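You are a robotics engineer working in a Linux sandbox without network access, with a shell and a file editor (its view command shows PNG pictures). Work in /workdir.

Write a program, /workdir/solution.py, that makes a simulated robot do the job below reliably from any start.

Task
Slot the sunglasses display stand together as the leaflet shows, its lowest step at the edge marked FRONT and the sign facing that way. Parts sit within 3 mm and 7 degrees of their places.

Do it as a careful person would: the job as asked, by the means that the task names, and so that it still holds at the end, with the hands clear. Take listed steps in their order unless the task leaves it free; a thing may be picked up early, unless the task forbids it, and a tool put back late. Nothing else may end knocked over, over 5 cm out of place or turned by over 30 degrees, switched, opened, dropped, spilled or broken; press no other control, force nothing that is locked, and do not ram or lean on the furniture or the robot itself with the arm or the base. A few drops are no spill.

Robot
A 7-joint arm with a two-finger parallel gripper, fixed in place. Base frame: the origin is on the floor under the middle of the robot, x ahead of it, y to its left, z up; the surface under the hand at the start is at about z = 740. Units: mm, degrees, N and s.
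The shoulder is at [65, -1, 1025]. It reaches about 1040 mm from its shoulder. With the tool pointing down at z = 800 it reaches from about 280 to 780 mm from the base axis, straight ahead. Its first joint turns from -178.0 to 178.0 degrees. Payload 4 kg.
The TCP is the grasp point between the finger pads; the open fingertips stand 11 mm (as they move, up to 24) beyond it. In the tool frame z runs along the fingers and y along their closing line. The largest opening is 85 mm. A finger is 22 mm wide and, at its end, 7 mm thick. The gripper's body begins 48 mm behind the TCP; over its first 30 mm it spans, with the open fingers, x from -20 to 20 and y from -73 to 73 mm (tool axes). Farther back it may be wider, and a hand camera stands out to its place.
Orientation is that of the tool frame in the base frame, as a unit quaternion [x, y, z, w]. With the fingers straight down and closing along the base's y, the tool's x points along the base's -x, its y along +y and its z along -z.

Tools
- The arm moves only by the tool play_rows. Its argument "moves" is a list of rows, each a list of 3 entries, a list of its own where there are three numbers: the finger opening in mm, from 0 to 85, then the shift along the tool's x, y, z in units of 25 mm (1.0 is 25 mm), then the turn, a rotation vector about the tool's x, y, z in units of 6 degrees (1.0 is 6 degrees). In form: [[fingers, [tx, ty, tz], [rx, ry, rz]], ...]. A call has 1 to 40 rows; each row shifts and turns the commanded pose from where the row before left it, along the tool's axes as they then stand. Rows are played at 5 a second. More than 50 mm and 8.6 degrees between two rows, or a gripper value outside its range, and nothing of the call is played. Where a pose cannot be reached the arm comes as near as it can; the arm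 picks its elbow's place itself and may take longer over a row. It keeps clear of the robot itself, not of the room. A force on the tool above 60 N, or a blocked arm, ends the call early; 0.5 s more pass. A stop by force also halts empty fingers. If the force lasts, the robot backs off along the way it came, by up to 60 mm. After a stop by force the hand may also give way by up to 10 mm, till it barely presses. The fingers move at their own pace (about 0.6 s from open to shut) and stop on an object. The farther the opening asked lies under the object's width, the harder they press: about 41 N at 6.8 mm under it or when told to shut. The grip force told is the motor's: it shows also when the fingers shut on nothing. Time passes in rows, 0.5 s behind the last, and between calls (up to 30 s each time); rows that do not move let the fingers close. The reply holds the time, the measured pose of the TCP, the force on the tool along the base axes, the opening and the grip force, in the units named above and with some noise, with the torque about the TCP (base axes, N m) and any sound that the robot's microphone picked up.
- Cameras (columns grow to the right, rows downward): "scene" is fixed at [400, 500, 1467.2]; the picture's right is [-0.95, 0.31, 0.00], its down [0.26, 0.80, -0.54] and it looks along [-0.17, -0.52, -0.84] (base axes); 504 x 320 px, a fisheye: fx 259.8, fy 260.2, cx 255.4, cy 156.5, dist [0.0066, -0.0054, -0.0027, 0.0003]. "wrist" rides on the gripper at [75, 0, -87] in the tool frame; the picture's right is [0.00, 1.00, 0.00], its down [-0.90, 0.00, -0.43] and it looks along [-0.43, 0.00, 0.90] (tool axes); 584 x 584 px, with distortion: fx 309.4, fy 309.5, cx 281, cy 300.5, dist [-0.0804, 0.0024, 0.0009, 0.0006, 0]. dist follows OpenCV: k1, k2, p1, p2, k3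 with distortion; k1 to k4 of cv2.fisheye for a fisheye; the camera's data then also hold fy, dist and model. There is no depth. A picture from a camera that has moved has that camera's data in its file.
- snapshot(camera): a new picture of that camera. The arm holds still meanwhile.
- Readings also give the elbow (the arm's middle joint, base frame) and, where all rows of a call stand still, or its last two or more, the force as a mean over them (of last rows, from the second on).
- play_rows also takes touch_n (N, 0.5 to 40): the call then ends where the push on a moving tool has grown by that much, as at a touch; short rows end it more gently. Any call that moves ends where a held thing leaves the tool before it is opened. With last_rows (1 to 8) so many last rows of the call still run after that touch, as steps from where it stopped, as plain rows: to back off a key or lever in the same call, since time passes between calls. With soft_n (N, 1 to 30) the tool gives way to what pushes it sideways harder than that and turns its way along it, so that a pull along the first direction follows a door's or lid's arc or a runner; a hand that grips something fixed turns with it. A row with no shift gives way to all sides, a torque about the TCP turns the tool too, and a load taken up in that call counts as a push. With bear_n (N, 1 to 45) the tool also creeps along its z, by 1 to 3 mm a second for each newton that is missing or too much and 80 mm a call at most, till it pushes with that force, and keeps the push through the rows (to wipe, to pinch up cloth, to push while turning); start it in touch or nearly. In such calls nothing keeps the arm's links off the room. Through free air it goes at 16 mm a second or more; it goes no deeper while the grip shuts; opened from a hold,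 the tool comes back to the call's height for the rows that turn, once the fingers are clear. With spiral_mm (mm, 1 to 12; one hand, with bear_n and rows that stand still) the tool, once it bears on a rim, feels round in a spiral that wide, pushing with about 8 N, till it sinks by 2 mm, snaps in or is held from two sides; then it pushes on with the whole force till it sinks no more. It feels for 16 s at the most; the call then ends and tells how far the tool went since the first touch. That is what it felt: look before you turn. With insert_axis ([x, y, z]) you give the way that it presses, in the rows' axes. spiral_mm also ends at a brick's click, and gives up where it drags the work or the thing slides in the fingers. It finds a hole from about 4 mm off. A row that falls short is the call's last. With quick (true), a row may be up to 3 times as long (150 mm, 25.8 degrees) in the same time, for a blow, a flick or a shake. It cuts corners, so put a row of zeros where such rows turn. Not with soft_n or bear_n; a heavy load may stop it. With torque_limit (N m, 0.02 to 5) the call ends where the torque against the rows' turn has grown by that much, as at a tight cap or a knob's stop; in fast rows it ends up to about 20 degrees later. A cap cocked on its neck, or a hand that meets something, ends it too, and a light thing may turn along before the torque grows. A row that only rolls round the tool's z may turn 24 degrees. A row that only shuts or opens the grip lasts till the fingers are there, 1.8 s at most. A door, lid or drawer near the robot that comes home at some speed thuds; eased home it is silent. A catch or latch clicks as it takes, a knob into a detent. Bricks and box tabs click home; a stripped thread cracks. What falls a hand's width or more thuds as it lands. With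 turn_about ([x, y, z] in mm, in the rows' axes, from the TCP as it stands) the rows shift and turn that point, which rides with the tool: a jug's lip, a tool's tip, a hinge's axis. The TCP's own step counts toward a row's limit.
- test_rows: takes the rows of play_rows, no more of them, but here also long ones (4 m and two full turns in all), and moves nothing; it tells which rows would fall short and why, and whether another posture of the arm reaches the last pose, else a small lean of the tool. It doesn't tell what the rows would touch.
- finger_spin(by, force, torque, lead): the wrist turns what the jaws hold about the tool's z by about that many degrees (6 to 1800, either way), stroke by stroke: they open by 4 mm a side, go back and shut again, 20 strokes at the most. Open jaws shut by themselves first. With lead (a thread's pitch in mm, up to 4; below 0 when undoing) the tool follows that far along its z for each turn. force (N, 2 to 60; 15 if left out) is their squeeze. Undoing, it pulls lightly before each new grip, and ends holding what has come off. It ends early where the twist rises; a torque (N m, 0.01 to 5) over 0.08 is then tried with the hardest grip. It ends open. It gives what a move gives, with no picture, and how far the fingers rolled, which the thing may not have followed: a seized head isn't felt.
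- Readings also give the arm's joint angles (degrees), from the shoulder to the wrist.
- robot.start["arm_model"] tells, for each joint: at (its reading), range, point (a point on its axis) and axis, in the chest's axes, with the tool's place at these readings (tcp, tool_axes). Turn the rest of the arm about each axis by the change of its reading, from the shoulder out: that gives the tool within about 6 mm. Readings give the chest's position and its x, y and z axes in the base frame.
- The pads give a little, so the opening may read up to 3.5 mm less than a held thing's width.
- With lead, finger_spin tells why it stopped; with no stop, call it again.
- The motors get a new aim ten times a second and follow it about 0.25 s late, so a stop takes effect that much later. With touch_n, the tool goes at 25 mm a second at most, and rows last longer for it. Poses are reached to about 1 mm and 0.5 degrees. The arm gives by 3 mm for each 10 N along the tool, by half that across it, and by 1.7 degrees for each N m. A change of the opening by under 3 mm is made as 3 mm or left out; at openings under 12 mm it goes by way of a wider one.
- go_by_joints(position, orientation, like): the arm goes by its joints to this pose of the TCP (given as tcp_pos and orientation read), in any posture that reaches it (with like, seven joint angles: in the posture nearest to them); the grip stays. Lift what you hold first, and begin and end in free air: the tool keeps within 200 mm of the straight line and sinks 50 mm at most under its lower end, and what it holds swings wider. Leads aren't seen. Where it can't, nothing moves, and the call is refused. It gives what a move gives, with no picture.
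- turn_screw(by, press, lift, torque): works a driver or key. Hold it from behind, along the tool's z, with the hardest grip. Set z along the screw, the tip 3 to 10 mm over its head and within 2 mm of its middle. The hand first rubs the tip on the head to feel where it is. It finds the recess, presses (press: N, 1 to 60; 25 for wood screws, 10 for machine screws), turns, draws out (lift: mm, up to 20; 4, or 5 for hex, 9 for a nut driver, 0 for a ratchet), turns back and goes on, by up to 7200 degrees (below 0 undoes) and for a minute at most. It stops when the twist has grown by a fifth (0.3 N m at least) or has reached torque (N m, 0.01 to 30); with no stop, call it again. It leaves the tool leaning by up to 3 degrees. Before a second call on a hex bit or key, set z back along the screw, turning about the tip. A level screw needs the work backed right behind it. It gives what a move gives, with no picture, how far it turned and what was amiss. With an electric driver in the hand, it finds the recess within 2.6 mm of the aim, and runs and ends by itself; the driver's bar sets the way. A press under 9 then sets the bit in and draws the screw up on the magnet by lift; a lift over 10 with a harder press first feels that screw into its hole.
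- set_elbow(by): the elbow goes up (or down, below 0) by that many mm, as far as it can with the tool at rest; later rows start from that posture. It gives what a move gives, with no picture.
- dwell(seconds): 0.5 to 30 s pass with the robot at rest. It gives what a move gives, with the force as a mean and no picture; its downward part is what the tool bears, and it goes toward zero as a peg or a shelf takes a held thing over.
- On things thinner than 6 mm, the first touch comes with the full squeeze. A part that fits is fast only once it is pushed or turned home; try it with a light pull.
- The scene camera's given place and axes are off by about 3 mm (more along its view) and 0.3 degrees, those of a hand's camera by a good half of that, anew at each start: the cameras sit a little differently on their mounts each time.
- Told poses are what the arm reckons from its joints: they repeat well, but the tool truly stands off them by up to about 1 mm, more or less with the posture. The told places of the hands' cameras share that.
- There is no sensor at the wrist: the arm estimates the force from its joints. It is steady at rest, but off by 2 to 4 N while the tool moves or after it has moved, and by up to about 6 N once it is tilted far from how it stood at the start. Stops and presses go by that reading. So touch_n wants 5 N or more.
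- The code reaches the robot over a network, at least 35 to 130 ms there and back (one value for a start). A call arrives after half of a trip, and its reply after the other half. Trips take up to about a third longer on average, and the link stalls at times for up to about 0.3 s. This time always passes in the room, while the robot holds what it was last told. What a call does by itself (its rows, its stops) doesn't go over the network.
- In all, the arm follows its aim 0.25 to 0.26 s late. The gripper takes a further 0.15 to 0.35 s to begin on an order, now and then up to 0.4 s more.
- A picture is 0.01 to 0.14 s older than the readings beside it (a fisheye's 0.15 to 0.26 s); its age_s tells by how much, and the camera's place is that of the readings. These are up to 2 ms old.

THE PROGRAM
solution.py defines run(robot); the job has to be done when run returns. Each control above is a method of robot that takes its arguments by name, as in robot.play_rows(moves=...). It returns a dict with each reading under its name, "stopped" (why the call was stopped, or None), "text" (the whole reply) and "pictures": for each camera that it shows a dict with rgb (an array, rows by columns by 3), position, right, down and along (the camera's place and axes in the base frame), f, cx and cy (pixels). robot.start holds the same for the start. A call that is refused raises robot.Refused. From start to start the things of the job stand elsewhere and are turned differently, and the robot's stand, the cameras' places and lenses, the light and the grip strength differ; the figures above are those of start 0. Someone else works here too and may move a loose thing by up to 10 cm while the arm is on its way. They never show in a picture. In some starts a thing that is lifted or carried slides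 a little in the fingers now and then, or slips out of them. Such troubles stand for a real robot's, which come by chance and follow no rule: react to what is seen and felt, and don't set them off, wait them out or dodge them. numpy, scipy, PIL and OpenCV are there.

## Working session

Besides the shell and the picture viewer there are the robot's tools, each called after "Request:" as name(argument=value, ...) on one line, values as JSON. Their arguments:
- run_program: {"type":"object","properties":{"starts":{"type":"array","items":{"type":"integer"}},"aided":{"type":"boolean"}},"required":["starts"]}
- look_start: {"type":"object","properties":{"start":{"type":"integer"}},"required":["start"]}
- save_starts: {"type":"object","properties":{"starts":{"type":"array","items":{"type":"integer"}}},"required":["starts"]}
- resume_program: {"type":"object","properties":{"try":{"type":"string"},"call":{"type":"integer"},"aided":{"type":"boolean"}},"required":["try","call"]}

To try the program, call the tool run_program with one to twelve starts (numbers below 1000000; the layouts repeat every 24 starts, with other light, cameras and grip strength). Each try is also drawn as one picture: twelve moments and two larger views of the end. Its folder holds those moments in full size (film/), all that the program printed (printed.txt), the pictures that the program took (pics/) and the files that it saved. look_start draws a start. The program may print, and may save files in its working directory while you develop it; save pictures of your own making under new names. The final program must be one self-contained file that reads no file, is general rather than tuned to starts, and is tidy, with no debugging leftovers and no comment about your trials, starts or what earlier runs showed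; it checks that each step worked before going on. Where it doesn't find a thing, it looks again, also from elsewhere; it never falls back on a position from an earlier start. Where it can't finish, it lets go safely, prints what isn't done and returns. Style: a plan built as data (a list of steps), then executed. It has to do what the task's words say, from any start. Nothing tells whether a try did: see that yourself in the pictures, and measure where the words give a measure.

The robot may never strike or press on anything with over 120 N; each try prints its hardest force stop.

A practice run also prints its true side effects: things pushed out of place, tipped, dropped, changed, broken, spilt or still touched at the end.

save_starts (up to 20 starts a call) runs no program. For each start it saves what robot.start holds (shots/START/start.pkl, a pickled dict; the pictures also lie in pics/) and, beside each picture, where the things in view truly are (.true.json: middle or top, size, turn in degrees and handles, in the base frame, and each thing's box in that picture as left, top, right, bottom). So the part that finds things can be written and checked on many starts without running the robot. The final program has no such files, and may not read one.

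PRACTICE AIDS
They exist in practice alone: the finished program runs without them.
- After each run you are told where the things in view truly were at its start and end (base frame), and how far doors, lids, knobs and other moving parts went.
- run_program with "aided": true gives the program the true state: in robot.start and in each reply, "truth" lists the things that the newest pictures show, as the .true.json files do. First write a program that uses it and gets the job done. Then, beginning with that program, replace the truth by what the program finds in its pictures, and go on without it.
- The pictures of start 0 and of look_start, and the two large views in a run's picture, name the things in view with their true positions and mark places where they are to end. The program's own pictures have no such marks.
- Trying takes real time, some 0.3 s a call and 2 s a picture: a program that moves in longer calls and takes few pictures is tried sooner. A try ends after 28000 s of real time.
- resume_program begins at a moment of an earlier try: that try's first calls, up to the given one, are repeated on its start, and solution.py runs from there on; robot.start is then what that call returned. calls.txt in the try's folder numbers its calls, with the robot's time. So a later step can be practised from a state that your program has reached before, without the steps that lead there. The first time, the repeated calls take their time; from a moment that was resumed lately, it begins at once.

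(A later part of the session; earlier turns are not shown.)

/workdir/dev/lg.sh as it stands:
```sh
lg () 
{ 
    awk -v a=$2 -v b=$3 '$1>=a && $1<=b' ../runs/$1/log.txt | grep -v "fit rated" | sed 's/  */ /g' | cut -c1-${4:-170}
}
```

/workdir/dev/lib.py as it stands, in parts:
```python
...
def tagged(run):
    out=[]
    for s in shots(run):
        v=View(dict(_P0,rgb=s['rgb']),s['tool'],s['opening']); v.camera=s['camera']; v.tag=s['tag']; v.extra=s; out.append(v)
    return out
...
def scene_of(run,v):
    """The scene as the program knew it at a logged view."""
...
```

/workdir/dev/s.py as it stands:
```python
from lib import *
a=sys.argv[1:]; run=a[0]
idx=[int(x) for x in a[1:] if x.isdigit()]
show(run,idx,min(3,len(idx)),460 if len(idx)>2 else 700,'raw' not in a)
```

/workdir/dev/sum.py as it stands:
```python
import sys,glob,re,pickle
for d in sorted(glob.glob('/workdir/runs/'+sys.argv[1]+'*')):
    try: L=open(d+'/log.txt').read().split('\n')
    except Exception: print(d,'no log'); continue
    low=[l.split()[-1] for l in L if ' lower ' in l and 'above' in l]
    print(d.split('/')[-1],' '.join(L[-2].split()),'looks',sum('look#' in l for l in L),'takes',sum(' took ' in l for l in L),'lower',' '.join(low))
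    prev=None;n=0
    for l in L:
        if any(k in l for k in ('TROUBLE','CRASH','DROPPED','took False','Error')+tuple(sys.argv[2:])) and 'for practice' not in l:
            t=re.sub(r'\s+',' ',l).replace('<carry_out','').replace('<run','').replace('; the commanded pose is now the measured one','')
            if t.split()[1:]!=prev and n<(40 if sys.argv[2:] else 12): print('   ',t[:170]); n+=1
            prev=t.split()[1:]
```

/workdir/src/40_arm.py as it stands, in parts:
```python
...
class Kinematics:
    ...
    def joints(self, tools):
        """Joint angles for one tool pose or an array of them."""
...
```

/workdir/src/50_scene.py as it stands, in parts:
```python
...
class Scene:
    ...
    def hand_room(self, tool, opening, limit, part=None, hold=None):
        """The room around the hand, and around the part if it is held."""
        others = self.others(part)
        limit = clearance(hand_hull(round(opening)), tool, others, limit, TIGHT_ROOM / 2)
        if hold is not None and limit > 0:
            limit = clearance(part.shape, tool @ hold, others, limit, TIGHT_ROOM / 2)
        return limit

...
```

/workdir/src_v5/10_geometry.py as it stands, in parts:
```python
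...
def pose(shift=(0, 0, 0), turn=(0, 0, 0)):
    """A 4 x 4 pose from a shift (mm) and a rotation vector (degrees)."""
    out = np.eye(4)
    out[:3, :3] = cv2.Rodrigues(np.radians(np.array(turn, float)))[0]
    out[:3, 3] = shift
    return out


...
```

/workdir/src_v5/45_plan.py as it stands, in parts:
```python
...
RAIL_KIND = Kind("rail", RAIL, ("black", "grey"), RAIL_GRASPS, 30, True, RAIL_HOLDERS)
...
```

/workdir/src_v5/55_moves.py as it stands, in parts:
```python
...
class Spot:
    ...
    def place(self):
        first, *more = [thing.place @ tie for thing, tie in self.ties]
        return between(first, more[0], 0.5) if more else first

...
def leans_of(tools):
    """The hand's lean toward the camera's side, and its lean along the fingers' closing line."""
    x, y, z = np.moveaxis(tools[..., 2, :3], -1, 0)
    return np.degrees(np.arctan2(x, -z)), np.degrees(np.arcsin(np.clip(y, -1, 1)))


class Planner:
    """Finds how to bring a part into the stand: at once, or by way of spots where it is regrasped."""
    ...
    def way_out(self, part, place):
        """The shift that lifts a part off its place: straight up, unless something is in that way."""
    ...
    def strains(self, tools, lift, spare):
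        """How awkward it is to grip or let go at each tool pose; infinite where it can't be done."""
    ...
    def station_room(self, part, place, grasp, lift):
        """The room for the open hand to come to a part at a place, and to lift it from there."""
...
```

```bash
cd /workdir/dev; python3 sum.py 032 "NOT REACHED" "NO SWING" unwinding | cut -c1-230 | grep -v "not where it was\|no way to take the rail"
```

```text
032_start109 1100.6 END 9 looks 90 takes 14 lower 0.8 1.3 -0.1 2.4 0.8 -0.5 2.5 2.4 0.0 0.5 10.2 -0.0
     77.7 NOT REACHED follow<travel<aim_at [2.9 0.2] [333.1 579.9 933.5] [332.63 579.56 930.66] [ 41.7 50. -25.9 60. -5.4 66.9 78.9] [ 53.09 47.24 0. 61.26 -26.66 69.63 90.75
     78.8 unwinding [ 44. 49. -20. 61. -10. 67. 82.]
     82.3 NOT REACHED follow<travel<aim_at [2.7 0.3] [332.2 579.9 933.3] [332.63 579.56 930.66] [ 51.3 47.4 -3.7 60.7 -23.9 69.4 88.9] [ 53.09 47.24 0. 61.26 -26.66 69.63 90.
     82.3 unwinding [ 51. 47. -4. 61. -24. 69. 89.]
     83.5 TROUBLE travel<aim_at<put<carry there is no clear way for the hand
     93.7 NOT REACHED follow<travel<aim_at [3.2 0.2] [113.4 707.3 949.1] [113.06 706.53 946.05] [ 95.7 46.4 6.2 59.5 14.9 56.2 -49. ] [ 93.13 46.62 -0. 59.57 20.67 56.89 -52.
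     93.7 unwinding [ 96. 46. 6. 60. 15. 56. -49.]
     96.9 NOT REACHED follow<travel<aim_at [3. 0.2] [114. 707.4 948.8] [113.06 706.53 946.05] [ 93.2 46.6 0.6 59.1 20. 57.1 -51.8] [ 93.13 46.62 -0. 59.57 20.67 56.89 -52.38]
     96.9 unwinding [ 93. 47. 1. 59. 20. 57. -52.]
     98.2 TROUBLE travel<aim_at<put<free_hand there is no clear way for the hand
     576.5 NO SWING follow [16.2 8.8] [ 103. 38. 1. 100. 33. 38. -100.] [ 105. 37. -0. 108. 46. 32. -107.]
     578.1 NO SWING follow [16.3 8.6] [ 104. 37. -0. 108. 46. 32. -107.] [ 107. 36. -0. 115. 63. 28. -120.]
     579.8 NO SWING follow [13.6 7.4] [ 102. 36. -6. 115. 67. 30. -122.] [ 108. 35. -0. 121. 82. 26. -134.]
     581.4 NO SWING follow [11.7 6.3] [ 102. 36. -8. 121. 84. 30. -134.] [ 109. 36. -0. 126. 99. 27. -147.]
     584.2 NO SWING follow [11.2 8.4] [ 100. 37. -12. 126. 99. 34. -146.] [ 107. 35. -0. 122. 83. 25. -136.]
     585.3 NO SWING follow [11. 8.3] [ 98. 36. -12. 122. 86. 31. -137.] [ 104. 34. -0. 118. 66. 25. -124.]
     586.3 NO SWING follow [11.7 8.4] [ 94. 36. -14. 118. 74. 32. -130.] [ 102. 34. -0. 114. 50. 27. -113.]
     633.8 NO SWING follow [36.2 5.8] [93. 28. 1. 97. 7. 35. -4.] [ 98. 28. -0. 98. 16. 32. -21.]
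     635.2 NO SWING follow [32.7 5.4] [ 97. 28. -1. 98. 16. 33. -21.] [103. 29. -0. 98. 23. 32. -37.]
     636.6 NO SWING follow [32.5 5. ] [ 97. 30. -8. 97. 31. 33. -43.] [108. 31. -0. 97. 31. 32. -53.]
     638.4 NO SWING follow [36.8 5.7] [ 98. 32. -14. 96. 43. 36. -62.] [113. 33. -0. 94. 38. 35. -68.]
     639.8 NO SWING follow [44.5 7. ] [101. 35. -18. 94. 52. 41. -78.] [119. 37. -0. 90. 44. 40. -84.]
     641.4 NO SWING follow [15.6 4.7] [106. 39. -22. 89. 59. 48. -93.] [117. 39. -0. 83. 35. 44. -76.]
     668.1 TROUBLE expect_load<take<carry<advance the sign is not in the fingers
     704.0 NO SWING follow [56.8 3.3] [ 88. 8. 1. 113. 24. 44. -63.] [ 95. 12. -0. 112. 29. 43. -72.]
     705.4 NO SWING follow [70.9 4.1] [ 90. 12. -6. 111. 31. 44. -73.] [103. 18. -0. 108. 34. 42. -80.]
     706.9 NO SWING follow [81.6 5. ] [ 90. 19. -17. 107. 41. 46. -87.] [111. 26. -0. 101. 38. 43. -87.]
     709.9 NO SWING follow [71.9 4.3] [ 94. 28. -24. 100. 51. 51. -97.] [116. 33. -0. 93. 41. 45. -89.]
     717.0 NO SWING follow [20.7 8.9] [107. 41. -18. 84. 52. 51. -87.] [115. 36. -0. 86. 31. 43. -62.]
     719.9 NO SWING follow [21.2 8.8] [100. 39. -24. 86. 49. 50. -74.] [111. 34. -0. 87. 23. 43. -45.]
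     723.0 NO SWING follow [21.3 8.9] [ 97. 36. -22. 87. 41. 48. -58.] [107. 33. -0. 87. 15. 45. -28.]
     784.9 NOT REACHED move<put<free_hand [5.8 0.3] [568.2 308.6 834.7] [567.53 307.6 829.07] [ 30.6 50.2 7. 69.1 -14.8 62.8 109.5] [ 27.23 50.6 0. 69.18 -8.73 61.66 105.72] 
     784.9 TROUBLE move<put<free_hand the hand did not get to its place
     784.9 unwinding [ 31. 50. 7. 69. -15. 63. 110.]
     875.4 TROUBLE feel<lift<take<carry a move was stopped in row 6: the held thing left the tool
     942.3 TROUBLE reach<follow<travel<aim_at a move was stopped in row 4: the held thing left the tool
032_start125 2231.1 END 6 looks 266 takes 12 lower 2.1 2.5 -1.9 0.4 -0.1 -0.8 0.5 0.5 2.2 12.5 8.1
     892.6 TROUBLE reach<follow<travel<aim_at a move was stopped in row 7: the held thing left the tool
    2220.3 NOT REACHED move<put<carry [2.5 0.3] [384.7 304. 769.1] [384.69 304.23 766.6 ] [ 23.4 48.6 -17.2 94.7 -0.8 49.1 129.6] [ 34.17 46.97 0. 95.57 -17. 50.06 143.28] ch
    2220.3 TROUBLE move<put<carry<advance the hand did not get to its place
    2220.3 unwinding [ 23. 49. -17. 95. -1. 49. 130.]
    2229.0 TROUBLE reach<follow<travel<put a move was stopped in row 5: the held thing left the tool
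032_start128 886.9 END 9 looks 73 takes 12 lower 2.4 11.0 2.4 -0.0 6.4 0.8 0.0 -0.3 1.2 1.3 2.2 -0.2 -0.4
     541.5 NO SWING follow [27.4 5. ] [ 97. 11. 3. 119. 43. 25. -57.] [102. 12. -0. 119. 54. 29. -78.]
     543.3 NO SWING follow [30.5 5.5] [ 87. 13. -17. 119. 60. 33. -82.] [109. 14. -0. 118. 60. 35. -94.]
     547.2 NO SWING follow [34.7 6.5] [ 78. 18. -37. 117. 69. 45. -100.] [ 117. 17. -0. 116. 62. 42. -107.]
     550.5 NO SWING follow [53.4 0.2] [ 79. 24. -50. 114. 75. 60. -115.] [ 117. 23. -0. 120. 74. 38. -121.]
     553.7 NO SWING follow [47. 0.3] [ 87. 28. -39. 119. 82. 56. -126.] [ 117. 29. -0. 123. 85. 37. -136.]
     556.6 NO SWING follow [12.2 5.9] [ 90. 35. -36. 122. 91. 56. -137.] [ 112. 26. -0. 120. 75. 31. -118.]
     559.8 NO SWING follow [7.5 3.7] [ 88. 31. -33. 120. 85. 47. -124.] [ 109. 25. -0. 118. 67. 29. -106.]
     562.7 NO SWING follow [9.9 4.7] [ 89. 28. -27. 118. 77. 40. -112.] [106. 24. -0. 115. 53. 28. -86.]
     565.8 NO SWING follow [7.7 3.3] [ 88. 26. -23. 114. 65. 36. -96.] [103. 23. -0. 112. 42. 28. -72.]
     568.5 NO SWING follow [10.1 4.7] [ 83. 26. -26. 112. 58. 37. -85.] [100. 23. -0. 109. 29. 31. -54.]
     571.6 NO SWING follow [9.8 4.6] [ 82. 25. -24. 108. 46. 37. -68.] [ 97. 24. -0. 104. 19. 35. -39.]
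     592.9 TROUBLE reach<follow<travel<aim_at a move was stopped in row 6: the held thing left the tool
     653.5 TROUBLE expect_load<take<carry<advance the sign is not in the fingers
032_start16 793.1 END 9 looks 65 takes 12 lower 1.7 1.9 0.2 -0.8 -0.1 0.1 0.5 0.5 0.1 0.2 -0.9
     479.5 NOT REACHED move<put<carry [2.1 0.3] [657.9 -26.7 770.1] [657.58 -26.92 768. ] [-21.2 56.9 -20.1 74.3 0.5 49. 84.8] [-10.93 54.94 0. 74.92 -21.21 50.93 99.25] ches
     479.5 TROUBLE move<put<carry<advance the hand did not get to its place
     479.5 unwinding [-21. 57. -20. 74. 0. 49. 85.]
     691.5 NO SWING follow [22.5 4.5] [ 95. 16. -0. 118. 38. 22. -46.] [101. 17. -0. 120. 50. 22. -67.]
     693.2 NO SWING follow [19.1 3.8] [ 90. 17. -14. 119. 57. 26. -72.] [105. 17. -0. 120. 59. 24. -82.]
     696.3 NO SWING follow [26.8 5.1] [ 87. 19. -22. 120. 68. 31. -89.] [111. 19. -0. 120. 68. 28. -99.]
     699.5 NO SWING follow [34.1 6.6] [ 86. 23. -33. 119. 78. 40. -106.] [ 119. 22. -0. 119. 73. 34. -116.]
     702.6 NO SWING follow [45.4 0.2] [ 88. 28. -41. 118. 83. 53. -121.] [ 119. 28. -0. 122. 86. 33. -131.]
     705.4 NO SWING follow [15.6 4.6] [ 91. 34. -38. 120. 92. 53. -131.] [ 116. 27. -0. 116. 71. 31. -115.]
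     708.2 NO SWING follow [12.9 4.1] [ 92. 32. -33. 116. 82. 47. -122.] [ 113. 27. -0. 111. 58. 32. -101.]
     710.9 NO SWING follow [15.4 4.7] [ 94. 30. -27. 111. 71. 43. -111.] [111. 28. -0. 105. 44. 34. -87.]
     713.3 NO SWING follow [15.6 4.6] [ 90. 32. -30. 104. 62. 46. -100.] [108. 29. -0. 99. 33. 39. -76.]
     716.0 NO SWING follow [15.6 4.7] [ 91. 32. -26. 98. 50. 47. -89.] [106. 31. -0. 92. 24. 45. -68.]
032_start17 928.0 END 9 looks 77 takes 13 lower 1.1 12.0 1.0 0.2 0.3 0.9 2.2 -0.6 -0.0 0.1 1.1 0.2 -0.7
     333.3 took False
     333.3 TROUBLE advance there is no way to take the red nose rest
     718.0 TROUBLE expect_load<take<carry<advance the blue nose rest is not in the fingers
032_start19 654.8 END 9 looks 58 takes 11 lower 1.3 1.7 -0.1 0.5 0.3 2.8 1.0 -0.2 2.7 0.8 1.1
     541.0 NO SWING follow [19.6 3.6] [ 95. 16. -1. 119. 38. 20. -48.] [101. 16. -0. 120. 50. 22. -66.]
     542.7 NO SWING follow [18.5 3.5] [ 90. 17. -14. 119. 56. 25. -72.] [105. 17. -0. 120. 58. 24. -81.]
     546.1 NO SWING follow [26.3 5.1] [ 87. 18. -22. 120. 67. 30. -88.] [112. 19. -0. 120. 65. 29. -98.]
     549.6 NO SWING follow [33.8 6.9] [ 84. 23. -36. 119. 76. 42. -105.] [ 119. 22. -0. 118. 69. 35. -113.]
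     552.7 NO SWING follow [45. 0.2] [ 87. 29. -44. 117. 81. 54. -120.] [ 119. 27. -0. 121. 81. 33. -128.]
     555.4 NO SWING follow [18.5 5.7] [ 90. 34. -41. 120. 90. 54. -130.] [ 116. 27. -0. 114. 65. 33. -111.]
     558.3 NO SWING follow [18.8 5.7] [ 91. 32. -35. 113. 78. 49. -119.] [113. 28. -0. 107. 50. 35. -97.]
     561.0 NO SWING follow [18.5 5.9] [ 92. 32. -30. 106. 66. 48. -109.] [110. 29. -0. 100. 37. 40. -85.]
     563.8 NO SWING follow [15.6 5.1] [ 94. 32. -24. 100. 53. 48. -98.] [108. 31. -0. 93. 29. 45. -79.]
032_start20 518.6 END 4 looks 62 takes 4 lower 12.6 1.3 0.7 0.0 -0.2
032_start23 940.7 END 9 looks 83 takes 15 lower 12.7 1.5 1.7 0.8 0.1 0.1 0.3 1.2 0.1 2.7 1.3 1.1 0.4
     352.2 TROUBLE swing<follow<travel<aim_at a move was the held thing left the tool
     444.3 TROUBLE reach<follow<travel<aim_at a move was stopped in row 5: the held thing left the tool
     540.3 TROUBLE reach<follow<travel<aim_at a move was stopped in row 4: the held thing left the tool
```

```bash
cd /workdir/dev; cat > t.py <<'Q'
from lib import *
run='032_start20'; vs=tagged(run); v=vs[-1]; sc=scene_of(run,v)
part=[p for p in sc.loose if p.kind is RAIL_KIND][0]; print(part.middle)
pl=Planner(sc); K=sc.model
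lift=pl.way_out(part,part.place); print(lift)
G=part.kind.grasps; T=part.place@part.kind.hands; st=pl.strains(T,lift,0); lean,tilt=leans_of(T)
for k in np.flatnonzero((np.abs(lean)<72)&(np.abs(tilt)<20)):
    g=G[k]
    if g.opening==18 and g.hand[2,3]<30 and st[k]<np.inf: print(g.hand[:3,3].round(),round(lean[k]),K.joints(T[k]).round(),round(st[k],1),round(pl.station_room(part,part.place,g,lift),1), round(sc.hand_room(T[k],18,20,part),1))
print((st<np.inf).sum(), {n:t.place[:3,3] for n,t in sc.fixtures.items()},sc.table_extent)
k=[k for k in range(len(G)) if abs(lean[k])<1 and G[k].width==6][:4]
for i in k: print(G[i].hand[:3,3],K.joints(T[i]),K.joints(T[i]@pose(-60*Z)))
Q
python3 t.py | tail -40
```

```text
[788.4  194.76 767.  ]
[ 0.  0. 32.]
0 {'table': array([  0.,   0., 740.]), 'column': array([  60.1,    0. , 1024.7]), 'base': array([475.1 , 412.6 , 739.99]), 'wall': array([887.45,  -2.8 , 740.  ]), 'leaflet': array([667.61, 545.36, 740.  ]), 'side board': array([207.69, 666.65, 740.  ]), 'rail board': array([697.79, 163.13, 740.  ])} [[-595.25 -228.21]
 [ 595.84  529.52]]
[ 0.  0. 28.] [ 14.97  85.09   0.     0.     0.    94.92 -85.49] [ 14.97  80.6    0.     0.     0.    99.41 -85.49]
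[-0. -0. 28.] [14.97 85.09  0.    0.    0.   94.92 94.51] [14.97 80.6   0.    0.    0.   99.41 94.51]
[ 0.  0. 28.] [ 14.97  85.09   0.     0.     0.    94.92 -85.49] [ 14.97  80.6    0.     0.     0.    99.41 -85.49]
[-0. -0. 28.] [14.97 85.09  0.    0.    0.   94.92 94.51] [14.97 80.6   0.    0.    0.   99.41 94.51]
```

```bash
cd /workdir/dev; . lg.sh; lg 032_start109 60 125 190; echo; lg 032_start17 318 345 190; echo;  lg 032_start17 690 725 190
```

```text
 61.5 play glide<feel<take 11 z 913.5 aim 913.9 F [0.2, -0.3, 1.2] w 39.5 0.0 []
 62.6 grip 0 -> 24.9 31.6
 64.5 play glide<feel<lift 6 z 946.5 aim 945.9 F [1.6, 0.0, -2.6] w 24.9 31.8 []
 64.5 took True
 68.4 swing follow [0.8 0.2] [77. 41. -1. 69. -1. 45. 4.] 
 77.7 NOT REACHED follow<travel<aim_at [2.9 0.2] [333.1 579.9 933.5] [332.63 579.56 930.66] [ 41.7 50. -25.9 60. -5.4 66.9 78.9] [ 53.09 47.24 0. 61.26 -26.66 69.63 90.75] chest axes: [[1.0,
 78.8 went 2 [333. 580. 934.] q [ 44. 49. -20. 61. -10. 67. 82.] w 25.2
 78.8 unwinding [ 44. 49. -20. 61. -10. 67. 82.]
 80.3 swing unwind [0.3 0.3] [ 52. 45. -2. 53. -24. 78. 86.] 
 80.3 UNWOUND [ 52. 45. -2. 53. -24. 78. 86.]
 82.3 NOT REACHED follow<travel<aim_at [2.7 0.3] [332.2 579.9 933.3] [332.63 579.56 930.66] [ 51.3 47.4 -3.7 60.7 -23.9 69.4 88.9] [ 53.09 47.24 0. 61.26 -26.66 69.63 90.75] chest axes: [[1.
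 82.3 went 1 [332. 580. 933.] q [ 51. 47. -4. 61. -24. 69. 89.] w 25.2
 82.3 unwinding [ 51. 47. -4. 61. -24. 69. 89.]
 83.5 swing unwind [0.2 0.2] [ 51. 45. -4. 54. -23. 77. 85.] 
 83.5 UNWOUND [ 51. 45. -4. 54. -23. 77. 85.]
 83.5 TROUBLE travel<aim_at<put<carry there is no clear way for the hand
 93.7 NOT REACHED follow<travel<aim_at [3.2 0.2] [113.4 707.3 949.1] [113.06 706.53 946.05] [ 95.7 46.4 6.2 59.5 14.9 56.2 -49. ] [ 93.13 46.62 -0. 59.57 20.67 56.89 -52.38] chest axes: [[1.
 93.7 went 2 [113. 707. 949.] q [ 96. 46. 6. 60. 15. 56. -49.] w 24.9
 93.7 unwinding [ 96. 46. 6. 60. 15. 56. -49.]
 95.0 swing unwind [0.7 0.2] [ 93. 45. -0. 52. 19. 66. -48.] 
 95.0 UNWOUND [ 93. 45. -0. 52. 19. 66. -48.]
 96.9 NOT REACHED follow<travel<aim_at [3. 0.2] [114. 707.4 948.8] [113.06 706.53 946.05] [ 93.2 46.6 0.6 59.1 20. 57.1 -51.8] [ 93.13 46.62 -0. 59.57 20.67 56.89 -52.38] chest axes: [[1.0, 
 96.9 went 1 [114. 707. 949.] q [ 93. 47. 1. 59. 20. 57. -52.] w 24.9
 96.9 unwinding [ 93. 47. 1. 59. 20. 57. -52.]
 98.2 swing unwind [0.4 0.2] [ 93. 45. -0. 52. 19. 66. -48.] 
 98.2 UNWOUND [ 93. 45. -0. 52. 19. 66. -48.]
 98.2 TROUBLE travel<aim_at<put<free_hand there is no clear way for the hand
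 102.5 went 2 [142. 448. 936.] q [ 96. 26. 0. 100. 30. 58. -108.] w 24.9
 104.6 play glide<feel<let_down 50 stopped in row 8: the force on the tool changed by as much as was aske z 914.8 aim 740.0 F [1.0, -1.4, 1.6] w 24.9 32.0 []
 106.7 grip 40 -> 40.0 0.1
 111.0 grip 30 -> 30.0 0.1
 116.4 went 1 [ 70. 622. 1076.] q [ 82. 36. -19. 54. 15. 79. -18.] w 30.0
 116.4 look#8 look_at<survey<carry_out
 119.2 went 1 [ 307. 436. 1078.] q [ 51. 18. -14. 80. 6. 71. -8.] w 30.0
 119.2 look#9 look_at<survey<carry_out
 121.9 went 1 [ 464. 218. 1079.] q [29. 12. -0. 87. 1. 69. -7.] w 30.0
 121.9 look#10 look_at<survey<carry_out
 121.9 fit find_base BASE 1 [-0.2 0.03 0. 0. 0. 0.02] 809 0.86 0.84 ok
 121.9 fit find_fixtures LEAFLET 1 [-2.83 0.34 0. 0. 0. 0.4 ] 158 0.83 0.46 ok
 121.9 fit find_fixtures SIDE_BOARD 1 [-0.92 1.74 0. 0. 0. -1.08] 591 0.7 0.66 ok
 121.9 fit find_fixtures RAIL_BOARD 1 [-1.15 -1.04 0. 0. 0. -0.41] 827 0.67 0.56 ok
 121.9 fit spot_in_holder SIGN 1 [-0.78 -0.07 0. -0.24 0. -0.03] 218 0.89 0.66 ok
 121.9 fit spot_in_holder SIDE 1 [-0.01 -3.25 0. 0.8 0. 0.15] 376 0.36 0.15 BAD
 121.9 fit spot_in_holder SIDE 1 [0.59 1. 0. 1.04 0. 0.11] 426 0.32 0.25 BAD
 121.9 fit spot_in_holder SIDE 1 [-0.14 0.08 0. -0.23 0. -0.22] 457 0.87 0.77 ok
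 121.9 fit spot_in_holder SIDE 1 [-0.44 -0.11 0. 0.22 0. -0.34] 458 0.31 0.14 BAD
 121.9 fit spot_in_holder RAIL 1 [ 0.18 -0.1 0. -0.13 0. -0.01] 361 0.86 0.47 ok
 121.9 fit spot_in_holder RAIL 1 [ 0.16 -0. 0. -0.82 0. -0.04] 327 0.79 0.51 ok
 121.9 fit spot_in_holder RAIL 1 [ 0.02 0.04 0. 0.11 0. -0.04] 331 0.84 0.48 ok
 121.9 plate_places side 3 [1.68, 1.61, 1.07] [212.3 516.9 765. ] [ 0. -0.97 0.25]
 121.9 slow plate_places 6.2

 318.1 swing follow [0.3 0.2] [-22. 25. -1. 117. -33. 37. 99.] 
 319.4 swing follow [0.6 0.3] [-20. 31. 1. 119. -42. 31. 110.] 
 319.4 went 2 [474. -49. 822.] q [-20. 31. 1. 119. -42. 31. 110.] w 18.0
 319.4 look#25 look_at<looks<inspect_rest
 321.1 swing follow [0.3 0.2] [-19. 32. 2. 115. -35. 30. 94.] 
 322.6 swing follow [0.2 0.2] [-20. 32. -1. 112. -25. 30. 77.] 
 324.1 swing follow [0.7 0.1] [-17. 34. 2. 108. -21. 32. 66.] 
 324.1 went 1 [ 530. -100. 829.] q [-17. 34. 2. 108. -21. 32. 66.] w 18.0
 324.1 look#26 look_at<looks<inspect_rest
 324.1 settle red nose rest True [562.8 -21.6 750. ] up [-0.95 0. -0.33]
 324.1 transfer red nose rest lean [-31. 0.] > [-31. -0.] w 20 29 tcp in part [-17. 0. -3.] lift [ 0. 0. 32.] to table [443. 282. 757.] up [-0.9 0. -0.3]
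 326.9 grip 29 -> 28.8 0.0
 328.4 swing follow [0.4 0.3] [-17. 35. -0. 103. -13. 36. 50.] 
 330.1 swing follow [0.2 0.3] [-15. 38. -1. 96. -8. 45. 35.] 
 333.3 went 1 [598. -53. 826.] q [-10. 65. 11. 46. -22. 99. -22.] w 28.8
 333.3 look#27 take<carry<advance
 333.3 fit take REST 1 [ 0.68 -0.6 0.03 0.02 0.06 -0.09] 69 0.96 0.95 ok
 333.3 took False
 333.3 no transfer red nose rest
 333.3 TROUBLE advance<carry_out<run<run there is no way to take the red nose rest
 335.1 grip 30 -> 28.8 0.1
 342.1 went 2 [ 442. 363. 1073.] q [ 34. 19. -12. 81. 4. 65. -1.] w 28.8
 342.1 look#28 look_at<survey<carry_out

 690.8 swing follow [0.6 0.2] [-37. 23. 1. 121. -13. 28. 28.] 
 692.4 swing follow [0.5 0.2] [-34. 24. 0. 118. -7. 30. 10.] 
 694.0 swing follow [0.4 0.2] [-30. 25. 2. 115. -4. 33. -6.] 
 695.6 swing follow [0.4 0.1] [-27. 27. 2. 110. -1. 38. -23.] 
 697.2 swing follow [0.7 0.2] [-25. 30. 2. 104. 0. 45. -39.] 
 697.2 went 1 [ 455. -199. 862.] q [-25. 30. 2. 104. 0. 45. -39.] w 30.4
 697.2 look#56 look_at<looks<inspect_rest
 697.2 settle blue nose rest True [ 428.6 -268.1 772.3] up [ 0. -0. 1.]
 697.2 transfer blue nose rest lean [0. 0.] > [0. 0.] w 20 30 tcp in part [ 0. 0. 46.] lift [ 0. 0. 32.] to stand [561. 105. 857.] up [0. 0. 1.]
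 698.9 grip 30 -> 30.4 0.1
 700.5 swing follow [0.5 0.2] [-27. 30. 0. 104. 1. 44. -25.] 
 702.0 swing follow [0.3 0.1] [-28. 30. -0. 104. 1. 44. -11.] 
 703.4 swing follow [0.7 0.2] [-30. 30. -0. 104. 1. 44. 4.] 
 704.9 swing follow [0.7 0.1] [-30. 30. -0. 104. 0. 44. 20.] 
 706.4 swing follow [0.5 0.3] [-31. 30. -0. 104. 0. 44. 35.] 
 707.9 swing follow [0.6 0.3] [-32. 30. -0. 103. -0. 45. 50.] 
 713.1 went 1 [ 428. -268. 858.] q [-45. 33. -13. 100. 10. 48. 127.] w 30.4
 713.1 look#57 take<carry<advance
 713.1 fit take REST 1 [ 0.48 -0.09 0.01 0.09 -0. 0.43] 79 0.96 0.94 ok
 716.9 play glide<feel<take 11 z 797.9 aim 798.4 F [0.8, 0.7, 1.8] w 30.4 0.0 []
 718.0 grip 0 -> 0.0 23.6
 718.0 TROUBLE expect_load<take<carry<advance the blue nose rest is not in the fingers
 719.2 grip 30 -> 30.0 0.0
 719.9 grip 30 -> 30.0 0.1
 721.4 swing follow [0.8 0.2] [-29. 33. 0. 106. -2. 42. 130.] 
 722.6 swing follow [0.3 0.3] [-23. 29. -1. 108. -3. 44. 122.] 
```

```bash
cd /workdir/dev; . lg.sh; lg 032_start125 250 345 190 | grep -v "fit shows\|fit find\|fit spot\|swing"
```

```text
 258.2 went 1 [627. 314. 931.] q [ 32. 42. 4. 69. 0. 56. -13.] w 17.9
 258.2 look#25 look_at<looks<inspect_plate
 258.2 plate_places rail 2 [1.5, 1.48, 1.45] [722.2 259.4 765.9] [ 0.01 -0.02 1. ]
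 258.2 slow plate_places 3.0
 258.2 settle rail True [722.2 259.4 765.9] up [ 0.01 -0.02 1. ]
 258.2 slow settle_plate 3.0
 271.6 went 1 [600. 322. 812.] q [ 20. 47. -2. 88. -34. 33. 77.] w 17.9
 271.6 look#26 look_at<looks<inspect_rest
 277.8 went 1 [662. 315. 842.] q [ 31. 62. 13. 42. -12. 77. 6.] w 17.9
 277.8 look#27 look_at<looks<inspect_rest
 277.8 settle yellow nose rest False [677.9 382.4 749.8] up [0. 1. 0.]
 280.9 went 1 [635. 332. 838.] q [ 30. 51. 4. 68. -11. 50. 30.] w 17.9
 280.9 look#28 look_at<looks<inspect_rest
 280.9 settle yellow nose rest False [677.9 382.4 749.8] up [0. 1. 0.]
 286.9 went 1 [627. 309. 823.] q [ 30. 47. 0. 82. 4. 34. -12.] w 17.9
 286.9 look#29 look_at<looks<inspect_rest
 286.9 settle yellow nose rest False [677.9 382.4 749.8] up [0. 1. 0.]
 292.7 went 1 [647. 354. 851.] q [30. 66. -4. 30. 4. 86. 11.] w 17.9
 292.7 look#30 look_at<looks<inspect_rest
 292.7 settle yellow nose rest False [677.9 382.4 749.8] up [0. 1. 0.]
 292.7 TROUBLE inspect<study<advance<carry_out the yellow nose rest is not where it was
 295.8 grip 30 -> 29.9 0.1
 302.5 went 2 [ 200. 515. 1063.] q [ 60. 18. -21. 86. 9. 58. -7.] w 29.9
 302.5 look#31 look_at<survey<carry_out
 306.0 went 1 [ 424. 329. 1066.] q [ 29. 13. -12. 92. -3. 57. 17.] w 29.9
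 306.0 look#32 look_at<survey<carry_out
 308.9 went 1 [ 554. 140. 1063.] q [17. 14. 2. 90. -1. 56. 1.] w 29.9
 308.9 look#33 look_at<survey<carry_out
 308.9 NOT shown home lowest rail 3
 322.4 went 1 [424. 219. 875.] q [-10. 41. -18. 104. -36. 57. 133.] w 29.9
 322.4 look#34 look_at<looks<confirm
 322.4 survey [('base', [478.0, 413.0], -45), ('wall', [892.0, -2.0], -45), ('leaflet', [679.0, 505.0], -33), ('rail board', [653.0, 193.0], -45), ('side board', [243.0, 594.0], -26)] [('sig
 322.4 slow survey 8.0
 329.9 went 1 [574. 188. 877.] q [ 2. 33. -0. 115. -86. 32. 130.] w 29.9
 329.9 look#35 look_at<looks<inspect_plate
 340.3 went 1 [617. 257. 935.] q [24. 39. 4. 72. -9. 59. 33.] w 29.9
 340.3 look#36 look_at<looks<inspect_plate
 340.3 plate_places rail 2 [1.74, 1.74, 1.69] [721.2 260.3 767.1] [-0. 0.03 1. ]
 340.3 settle rail True [721.2 260.3 767.1] up [-0. 0.03 1. ]
```

```bash
cd /workdir/dev; python3 s.py 032_start125 26 27 28 29 30 38 raw
```

```text
(no output)
```

View /workdir/dev/a.png

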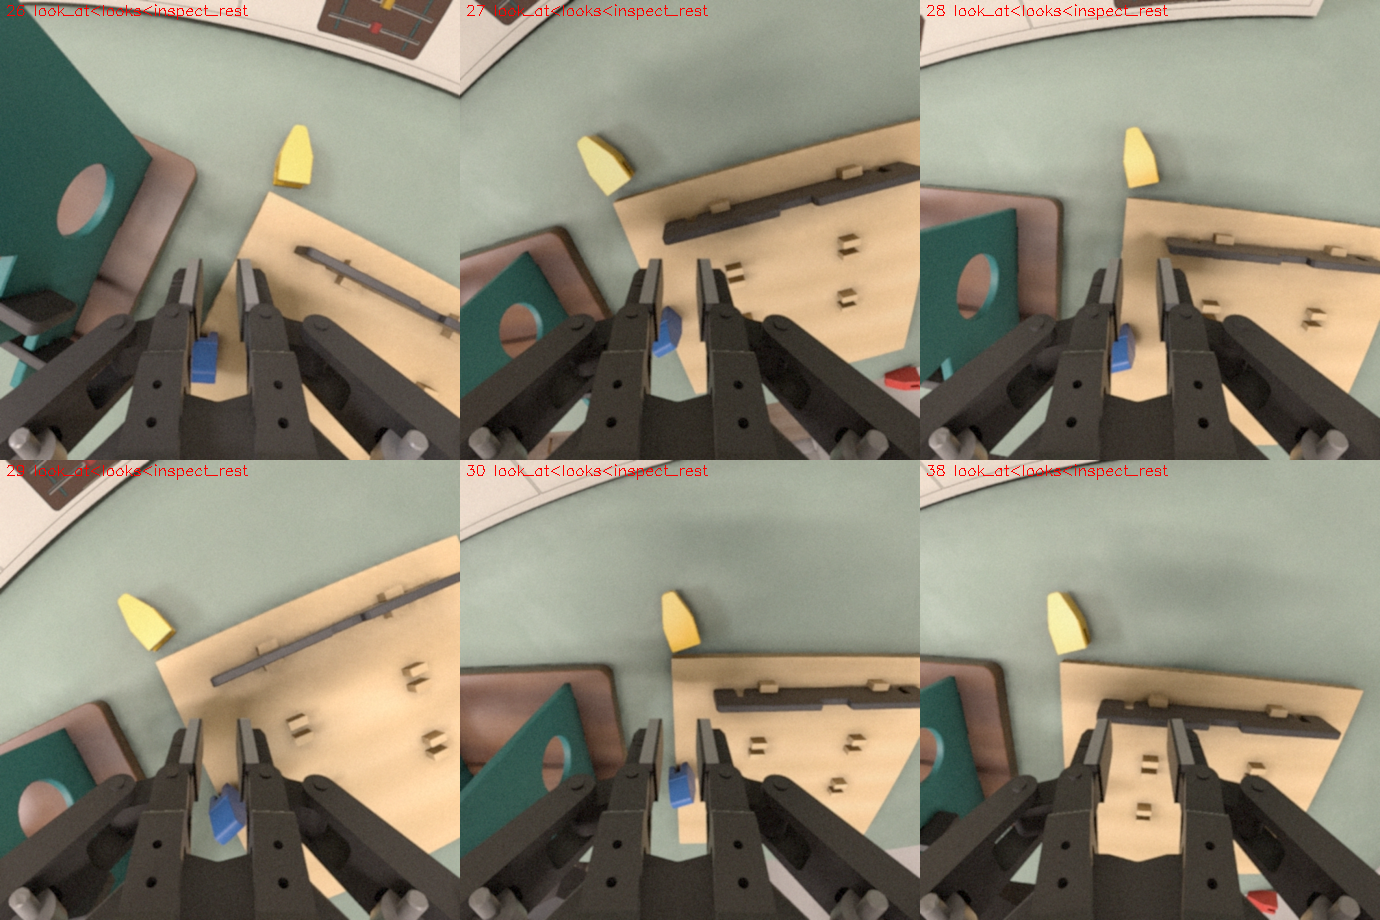

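```bash
cd /workdir; cat src/30_vision.py; sed -n 1,175p src/35_finding.py
```

```text
# ---------------------------------------------------------------- pictures

class View:
    """A picture, its lens and the camera's pose."""

    def __init__(self, picture, tool=None, opening=None):
        self.rgb = np.asarray(picture["rgb"], np.float32)
        axes = np.column_stack([picture[k] for k in ("right", "down", "along")])
        self.told = pose_of(Rotation.from_matrix(axes).as_matrix(), picture["position"])
        self.camera = self.told
        self.focal = np.array([picture["f"], picture.get("fy", picture["f"])])
        self.centre = np.array([picture["cx"], picture["cy"]])
        self.dist = np.array(picture["dist"], float)
        self.fisheye = picture.get("model") == "fisheye"
        self.tool, self.opening = tool, opening

    @property
    def eye(self):
        return self.camera[:3, 3]

    def lens(self, local):
        """Pixels of points given in the camera's frame."""
        x, y, z = np.moveaxis(local, -1, 0)
        if self.fisheye:
            radius = np.hypot(x, y) + 1e-9
            angle = np.arctan2(radius, z)
            gain = angle * np.polyval(np.r_[self.dist[::-1], 1], angle ** 2) / radius
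            u, v, ahead = x * gain, y * gain, angle < 1.5
        else:
            k1, k2, p1, p2, k3 = self.dist
            x, y = x / np.maximum(z, 1e-3), y / np.maximum(z, 1e-3)
            r2 = x * x + y * y
            gain = 1 + r2 * (k1 + r2 * (k2 + r2 * k3))
            u = x * gain + 2 * p1 * x * y + p2 * (r2 + 2 * x * x)
            v = y * gain + 2 * p2 * x * y + p1 * (r2 + 2 * y * y)
            ahead = (z > 1) & (r2 < 3.2)
        return np.where(ahead[..., None], np.stack([u, v], -1) * self.focal + self.centre, -1e4)

    def project(self, points):
        return self.lens(apply(inverse(self.camera), points))

    def rays(self, pixels):
        """Unit directions, in base axes, through pixels of the wrist camera."""
        matrix = np.array([[self.focal[0], 0, self.centre[0]],
                           [0, self.focal[1], self.centre[1]], [0, 0, 1]])
        plain = cv2.undistortPoints(np.asarray(pixels, float).reshape(-1, 1, 2), matrix, self.dist)
        local = np.c_[plain[:, 0], np.ones(len(plain))]
        return local / np.linalg.norm(local, axis=1, keepdims=True) @ self.camera[:3, :3].T

    def on_level(self, pixels, z):
        rays = self.rays(pixels)
        return self.eye + rays * ((z - self.eye[2]) / np.minimum(rays[:, 2], -1e-3))[:, None]

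    def inside(self, pixels, border=3):
        size = np.array(self.rgb.shape[1::-1])
        return ((pixels > border) & (pixels < size - 1 - border)).all(-1)

    def sample(self, image, pixels, beyond=None):
        """Values of an image at pixels, which are an array of rows by columns by 2."""
        border = cv2.BORDER_REPLICATE if beyond is None else cv2.BORDER_CONSTANT
        return cv2.remap(image, pixels.astype(np.float32), None, cv2.INTER_LINEAR,
                         borderMode=border, borderValue=beyond or 0)

    def unhidden(self, points, others):
        """Which points lie in the picture, clear of the other things (shape, pose, margin)."""
        seen = self.inside(self.project(points))
        for shape, place, margin in others:
            if seen.any():
                back = inverse(place)
                seen[seen] = ~shape.hides(apply(back, points[seen]), apply(back, self.eye), margin)
        return seen


# ---------------------------------------------------------------- fitting shapes to edges

PROFILE_STEP = 0.5
FAINTEST_EDGE = 3.5


class Trace:
    """The edges that a view shows near those of a shape at a supposed pose."""

    def __init__(self, view, shape, place, others, reach):
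        seen = view.unhidden(apply(place, shape.points), [(shape, place, -0.15)] + others)
        self.view, self.points = view, shape.points[seen]
        if not seen.any():
            return
        self.pixels = view.project(apply(place, self.points))
        along = view.project(apply(place, self.points + 0.5 * shape.tangents[seen])) - self.pixels
        length = np.linalg.norm(along, axis=1, keepdims=True) + 1e-9
        along /= length
        self.normals = along[:, ::-1] * (1, -1)
        self.weights = np.minimum(length[:, 0] / 0.35, 1.0)
        self.offsets = np.arange(-reach, reach + 0.01, PROFILE_STEP)
        line = self.pixels[:, None] + self.offsets[:, None] * self.normals[:, None]
        strips = [view.sample(view.rgb, line + k * along[:, None]) for k in (-1.5, 0.0, 1.5)]
        slope = gaussian_filter1d(sum(strips) / 3, 1.5, axis=1, order=1, mode="nearest")
        self.slope = np.linalg.norm(slope, axis=2) / PROFILE_STEP
        sideways = gaussian_filter1d(strips[2] - strips[0], 1.5, axis=1, mode="nearest") / 3
        left, mid, right = self.slope[:, :-2], self.slope[:, 1:-1], self.slope[:, 2:]
        peak = (mid > left) & (mid >= right) & (mid > FAINTEST_EDGE)
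        peak &= np.linalg.norm(sideways, axis=2)[:, 1:-1] < 0.6 * mid + 1.0
        vertex = 0.5 * (left - right) / np.minimum(left - 2 * mid + right, -1e-6)
        self.peaks = np.where(peak, self.offsets[1:-1] + vertex * PROFILE_STEP, 1e3)
        self.strength = np.where(peak, mid / (mid + 8.0), 0.0)

    def moves(self, local):
        """How far each point moves across its edge with the shape at this pose to the camera."""
        return ((self.view.lens(apply(local, self.points)) - self.pixels) * self.normals).sum(1)

    def nearest(self, moves):
        index = np.abs(self.peaks - moves[:, None]).argmin(1)[:, None]
        found = np.take_along_axis(self.peaks, index, 1)[:, 0]
        return found - moves, np.take_along_axis(self.strength, index, 1)[:, 0] * self.weights

    def scores(self, moves, blur):
        """For rows of moves, how well the points would lie on edges."""
        size = 2 * int(2.5 * blur / PROFILE_STEP) + 1
        bell = ((np.arange(size) - size // 2) * PROFILE_STEP / blur) ** 2 / 2
        table = np.exp(grey_dilation(np.log(self.strength + 1e-4), structure=-bell[None]))
        table = np.pad(table * self.weights[:, None], ((0, 0), (1, 1)))
        index = np.rint((moves - self.offsets[0]) / PROFILE_STEP).astype(int)
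        return table[np.arange(len(table)), index.clip(0, table.shape[1] - 1)].sum(1)


class Match:
    """The outcome of a fit: its values, the edge points in view and the share of them that matched.

    worst is that share among the edges that tell of a shift in the least supported direction.
    """

    def __init__(self, values, points=0, share=0.0, worst=0.0):
        self.values, self.points, self.share, self.worst = values, points, share, worst
        self.score, self.good = share + 0.5 * worst, False


def align(sights, model, doubt, search=True):
    """Finds the values that lay shapes on the edges in pictures.

    sights lists (view, shape, other things); model(values) gives each shape's pose to its
    camera; doubt is the standard deviation of each value about zero. The first three are a shift.
    """
    doubt = np.asarray(doubt, float)
    free = np.flatnonzero(doubt > 0)
    values, random = np.zeros(len(doubt)), np.random.default_rng(0)

    def trace(reach):
        traces = [Trace(view, shape, view.camera @ local, others, reach)
                  for (view, shape, others), local in zip(sights, model(values))]
        used = [i for i, t in enumerate(traces) if len(t.points)]

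        def moves(at):
            locals_ = model(at)
            return [traces[i].moves(locals_[i]) for i in used]

        nudged = [moves(values + 1e-3 * doubt * (np.arange(len(doubt)) == k)) for k in free]
        slopes = [np.column_stack(column) / 1e-3 for column in zip(*nudged)]
        return [traces[i] for i in used], slopes, moves

    for width in (1.0, 0.3) if search else ():
        traces, slopes, _ = trace(2)
        if not traces:
            return Match(values)
        sway = width * np.percentile(np.linalg.norm(np.vstack(slopes), axis=1), 80)
        traces, slopes, _ = trace(np.clip(np.ceil(3 * sway) + 4, 6, 70))
        best = np.zeros((1, len(free)))
        for scatter in (1.0, 0.45, 0.2, 0.1):
            tried = np.repeat(best, 1200 // len(best), axis=0)
            tried = np.vstack([best, tried + random.normal(0, width * scatter, tried.shape)])
            blur = max(0.9, 0.35 * sway * scatter)
            score = sum(t.scores(tried @ s.T, blur) for t, s in zip(traces, slopes))
            score = score * (1 - 0.01 * ((tried + values[free] / doubt[free]) ** 2).sum(1))
            best = tried[np.argsort(-score)[:20]]
        values[free] += best[0] * doubt[free]

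    for widths in ((2.0, 1.4, 1.0), (1.0, 0.7, 0.6, 0.6)):
        traces, slopes, moves = trace(6)
        if not traces:
            return Match(values)
        slope = np.vstack(slopes)
        for width in widths:
            miss, weight = np.hstack([t.nearest(m) for t, m in zip(traces, moves(values))])
            weight = weight * np.exp(-0.5 * (miss / (1.5 * width)) ** 2)
            known = slope.T @ (slope * weight[:, None]) + np.eye(len(free))
            step = np.linalg.solve(known, slope.T @ (weight * miss) - values[free] / doubt[free])
            values[free] += step * doubt[free]
    counts, matched = np.hstack([t.weights for t in traces]), np.abs(miss) < 1.2
    shifts = (slope / doubt[free])[:, free < 3]
    shifts /= np.sqrt((shifts ** 2).sum(1).mean())
    told, possible = (shifts.T @ (shifts * w[:, None]) + np.eye(shifts.shape[1]) for w in (counts * matched, counts))
    worst = np.linalg.eigvals(np.linalg.solve(possible, told)).real.min()
    return Match(values, counts.sum(), counts[matched].sum() / counts.sum(), worst)
# ---------------------------------------------------------------- finding things by colour

# Ranges of log(red / green), log(green / blue) and log(green), each against the table's colour.
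COLOURS = {
    "table": ((-0.13, 0.05), (-0.08, 0.12), (-0.9, 0.3)),
    "brown": ((0.2, 0.62), (-0.1, 0.25), (-1.4, -0.12)),
    "wood": ((0.1, 0.45), (0.09, 0.4), (-0.3, 2)),
    "white": ((0.03, 0.2), (-0.2, 0.06), (0.08, 2)),
    "cream": ((0.1, 0.26), (-0.2, 0.08), (-0.1, 2)),
    "teal": ((-2, -0.19), (-0.25, 0.3), (-3, 0.15)),
    "grey": ((0.06, 0.23), (-0.2, 0.1), (-4, -0.3)),
    "black": ((0.0, 0.45), (-0.2, 0.5), (-4, -1.1)),
    "red": ((0.66, 4), (-0.4, 0.7), (-2.0, 0.3)),
    "yellow": ((0.0, 0.62), (0.55, 5), (-1.0, 2)),
    "blue": ((-3, 0.05), (-3, -0.33), (-2, 0.4)),
}
CLIPPED = 248
CELL = 4.0


def level_points(z):
    x, y = np.meshgrid(np.arange(-400, 1100, CELL), np.arange(-900, 1100, CELL))
    return np.dstack([x, y, np.full(x.shape, z)])


class Palette:
    """Tells colours apart in any light, by comparing them with the green table."""

    def __init__(self, view):
        rgb = view.rgb.reshape(-1, 3)
        red, green, blue = np.log(rgb + 4).T
        plain = (rgb[:, 1] > 70) & (rgb.max(1) < CLIPPED) & (green - red < 0.35) & (green > blue)
        plain[0] = True
        greenest = np.percentile((green - red)[plain], 85, method="lower")
        self.table = np.median(rgb[plain & (np.abs(green - red - greenest) < 0.04)], axis=0)

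    @functools.lru_cache(16)
    def tones(self, view):
        """The measures of COLOURS for each pixel.

        Where red is clipped, only blue tells: much of it is white, little of it is wood or
        yellow, and what lies between is glare of no known colour.
        """
        rgb = cv2.GaussianBlur(view.rgb, (0, 0), 0.7)
        red, green, blue = cv2.split(np.log((rgb + 4) / (self.table + 4)))
        warmth, depth, clipped = red - green, green - blue, rgb > CLIPPED
        depth = np.where(clipped[..., 1], np.maximum(1.5 * depth, -0.15), depth)
        guess = np.where((depth > -0.08) & (depth < 0.09), np.inf, np.maximum(warmth, 0.15))
        return cv2.merge([np.where(clipped[..., 0], guess, warmth), depth, green])

    def mask(self, view, *colours):
        found = [cv2.inRange(self.tones(view), *np.array(COLOURS[c], float).T.copy()) for c in colours]
        return np.max(found, axis=0).astype(np.float32) / 255

    def share(self, view, points, *colours):
        """How many of the points show one of the colours."""
        return view.sample(self.mask(view, *colours), view.project(points)[None], 0).mean()

    def chart(self, views, colour, z):
        """Points of a level, and how much each shows the colour (1) or the bare table (-1)."""
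        points = level_points(z)
        votes = np.array([view.sample(self.mask(view, colour) - self.mask(view, "table"),
                                      view.project(points), 0) for view in views])
        return points, (votes.sum(0) / np.maximum(np.abs(votes).sum(0), 1)).astype(np.float32)


def find_patches(palette, views, colour, z, inner, outer, yaws, count=1, area=None):
    """The best places for a rectangle of a colour within a rectangle of bare table.

    The rectangles are given as their ranges of x and y; area tells which points may be a place.
    """
    points, chart = palette.chart(views, colour, z)
    half = int(np.hypot(*np.abs(outer).max(1)) / CELL) + 1
    cells = np.dstack(np.meshgrid(*[np.arange(-half, half + 1) * CELL] * 2))
    scores = []
    for yaw in yaws:
        local = cells @ flat(0, 0, 0, yaw)[:2, :2]
        core, whole = (((local > low) & (local < high)).all(-1)
                       for low, high in (np.transpose(inner), np.transpose(outer)))
        kernel = core / core.sum() - (whole & ~core) / (whole & ~core).sum()
        scores.append(cv2.filter2D(chart, -1, kernel, borderType=cv2.BORDER_CONSTANT))
    scores, places = np.array(scores) * (area(points) if area else 1), []
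    for _ in range(count):
        turn, row, column = np.unravel_index(scores.argmax(), scores.shape)
        if scores[turn, row, column] > 0.85:
            places.append(flat(*points[row, column, :2], TABLE_Z, yaws[turn]))
        scores[:, np.linalg.norm(points - points[row, column], axis=2) < 250] = 0
    return places


def table_extent(palette, views, frame):
    """The lowest and highest x and y of the table that the views show, in the given frame."""
    points = level_points(TABLE_Z)
    chart = np.max([view.sample(palette.mask(view, "table"), view.project(points), 0) for view in views], 0)
    bare = cv2.morphologyEx((chart > 0.5).astype(np.uint8), cv2.MORPH_OPEN, np.ones((7, 7)))
    _, labels, stats, _ = cv2.connectedComponentsWithStats(bare)
    large = 1 + np.flatnonzero(stats[1:, cv2.CC_STAT_AREA] > 0.1 * stats[1:, cv2.CC_STAT_AREA].max())
    local = apply(inverse(frame), points[np.isin(labels, large)])[:, :2]
    return np.percentile(local, (0.1, 99.9), axis=0)


class Blob:
    """A patch of one colour in a view, against which a convex outline can be tried."""

    def __init__(self, palette, view, pixels):
        self.view, self.area, self.centre = view, len(pixels), pixels.mean(0)
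        self.point = view.on_level(self.centre, TABLE_Z + 18)[0]
        pad = int(40 * view.focal[0] / np.linalg.norm(self.point - view.eye))
        self.corner = np.maximum(pixels.min(0) - pad, 0)
        right, bottom = pixels.max(0) + pad
        ground = palette.mask(view, "table") + 0.5 * palette.mask(view, "wood") + 0.15
        ground[view.rgb[..., 1] > CLIPPED] = 0
        self.worth = -ground[self.corner[1]:bottom, self.corner[0]:right]
        self.worth[tuple((pixels - self.corner).T[::-1])] = 0.85

    def outline(self, corners):
        return cv2.convexHull(self.view.project(corners).astype(np.float32))[:, 0]

    def score(self, corners):
        """1 where the outline of these corners covers the blob and no background."""
        inside = np.zeros(self.worth.shape, np.uint8)
        cv2.fillConvexPoly(inside, np.rint((self.outline(corners) - self.corner) * 16).astype(np.int32),
                           1, shift=4)
        return self.worth[inside > 0].sum() / (0.85 * self.area)


def find_blob(palette, view, colour, size, allowed):
    """The patch of a colour that suits a thing of this size (square mm) at an allowed place."""
    mask = cv2.morphologyEx(palette.mask(view, colour).astype(np.uint8), cv2.MORPH_OPEN, np.ones((3, 3)))
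    count, labels, stats, centres = cv2.connectedComponentsWithStats(cv2.dilate(mask, np.ones((5, 5))))
    for label in sorted(range(1, count), key=lambda k: -stats[k, cv2.CC_STAT_AREA])[:12]:
        point = view.on_level(centres[label], TABLE_Z + 18)[0]
        pixels = np.argwhere((labels == label) & (mask > 0))[:, ::-1]
        area = len(pixels) * (apply(inverse(view.camera), point)[2] / view.focal[0]) ** 2
        if 0.15 * size < area < 2.5 * size and allowed(point):
            return Blob(palette, view, pixels)
    return None


def silhouette_places(blobs, shape, stances, levels):
    """Places of a convex thing whose outline fits the blobs, as (score, pose), the best first."""
    lead = max(blobs, key=lambda blob: blob.area)

    def score(place):
        corners = apply(place, shape.corners)
        return np.mean([blob.score(corners) for blob in blobs])

    def centred(stance, level, yaw):
        z = level + apply(stance, shape.corners)[:, 2].mean()
        target = lead.view.on_level(lead.centre, z)[0]
        place = flat(*target[:2], level, yaw) @ stance
        moments = cv2.moments(lead.outline(apply(place, shape.corners)))
        seen = np.array([moments["m10"], moments["m01"]]) / max(moments["m00"], 1e-6)
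        return shifted(place, target - lead.view.on_level(seen, z)[0])

    def polished(place):
        best = score(place)
        for size in (4.0, 4.0, 2.0, 2.0, 1.0, 1.0):
            middle = pose(apply(place, shape.middle))
            for step in size * np.vstack([np.eye(3), -np.eye(3)]):
                tried = middle @ flat(step[0], step[1], 0, 2.5 * step[2]) @ inverse(middle) @ place
                if (value := score(tried)) > best:
                    best, place = value, tried
        return best, place

    found = []
    for stance, level in itertools.product(stances, levels):
        places = [centred(stance, level, yaw) for yaw in range(0, 360, 15)]
        values = np.array([score(place) for place in places])
        peaks = np.flatnonzero((values >= np.roll(values, 1)) & (values >= np.roll(values, -1)))
        found += [polished(places[k]) for k in sorted(peaks, key=lambda k: -values[k])[:3]]
    return sorted(found, key=lambda item: -item[0])


class PlateSearch:
```

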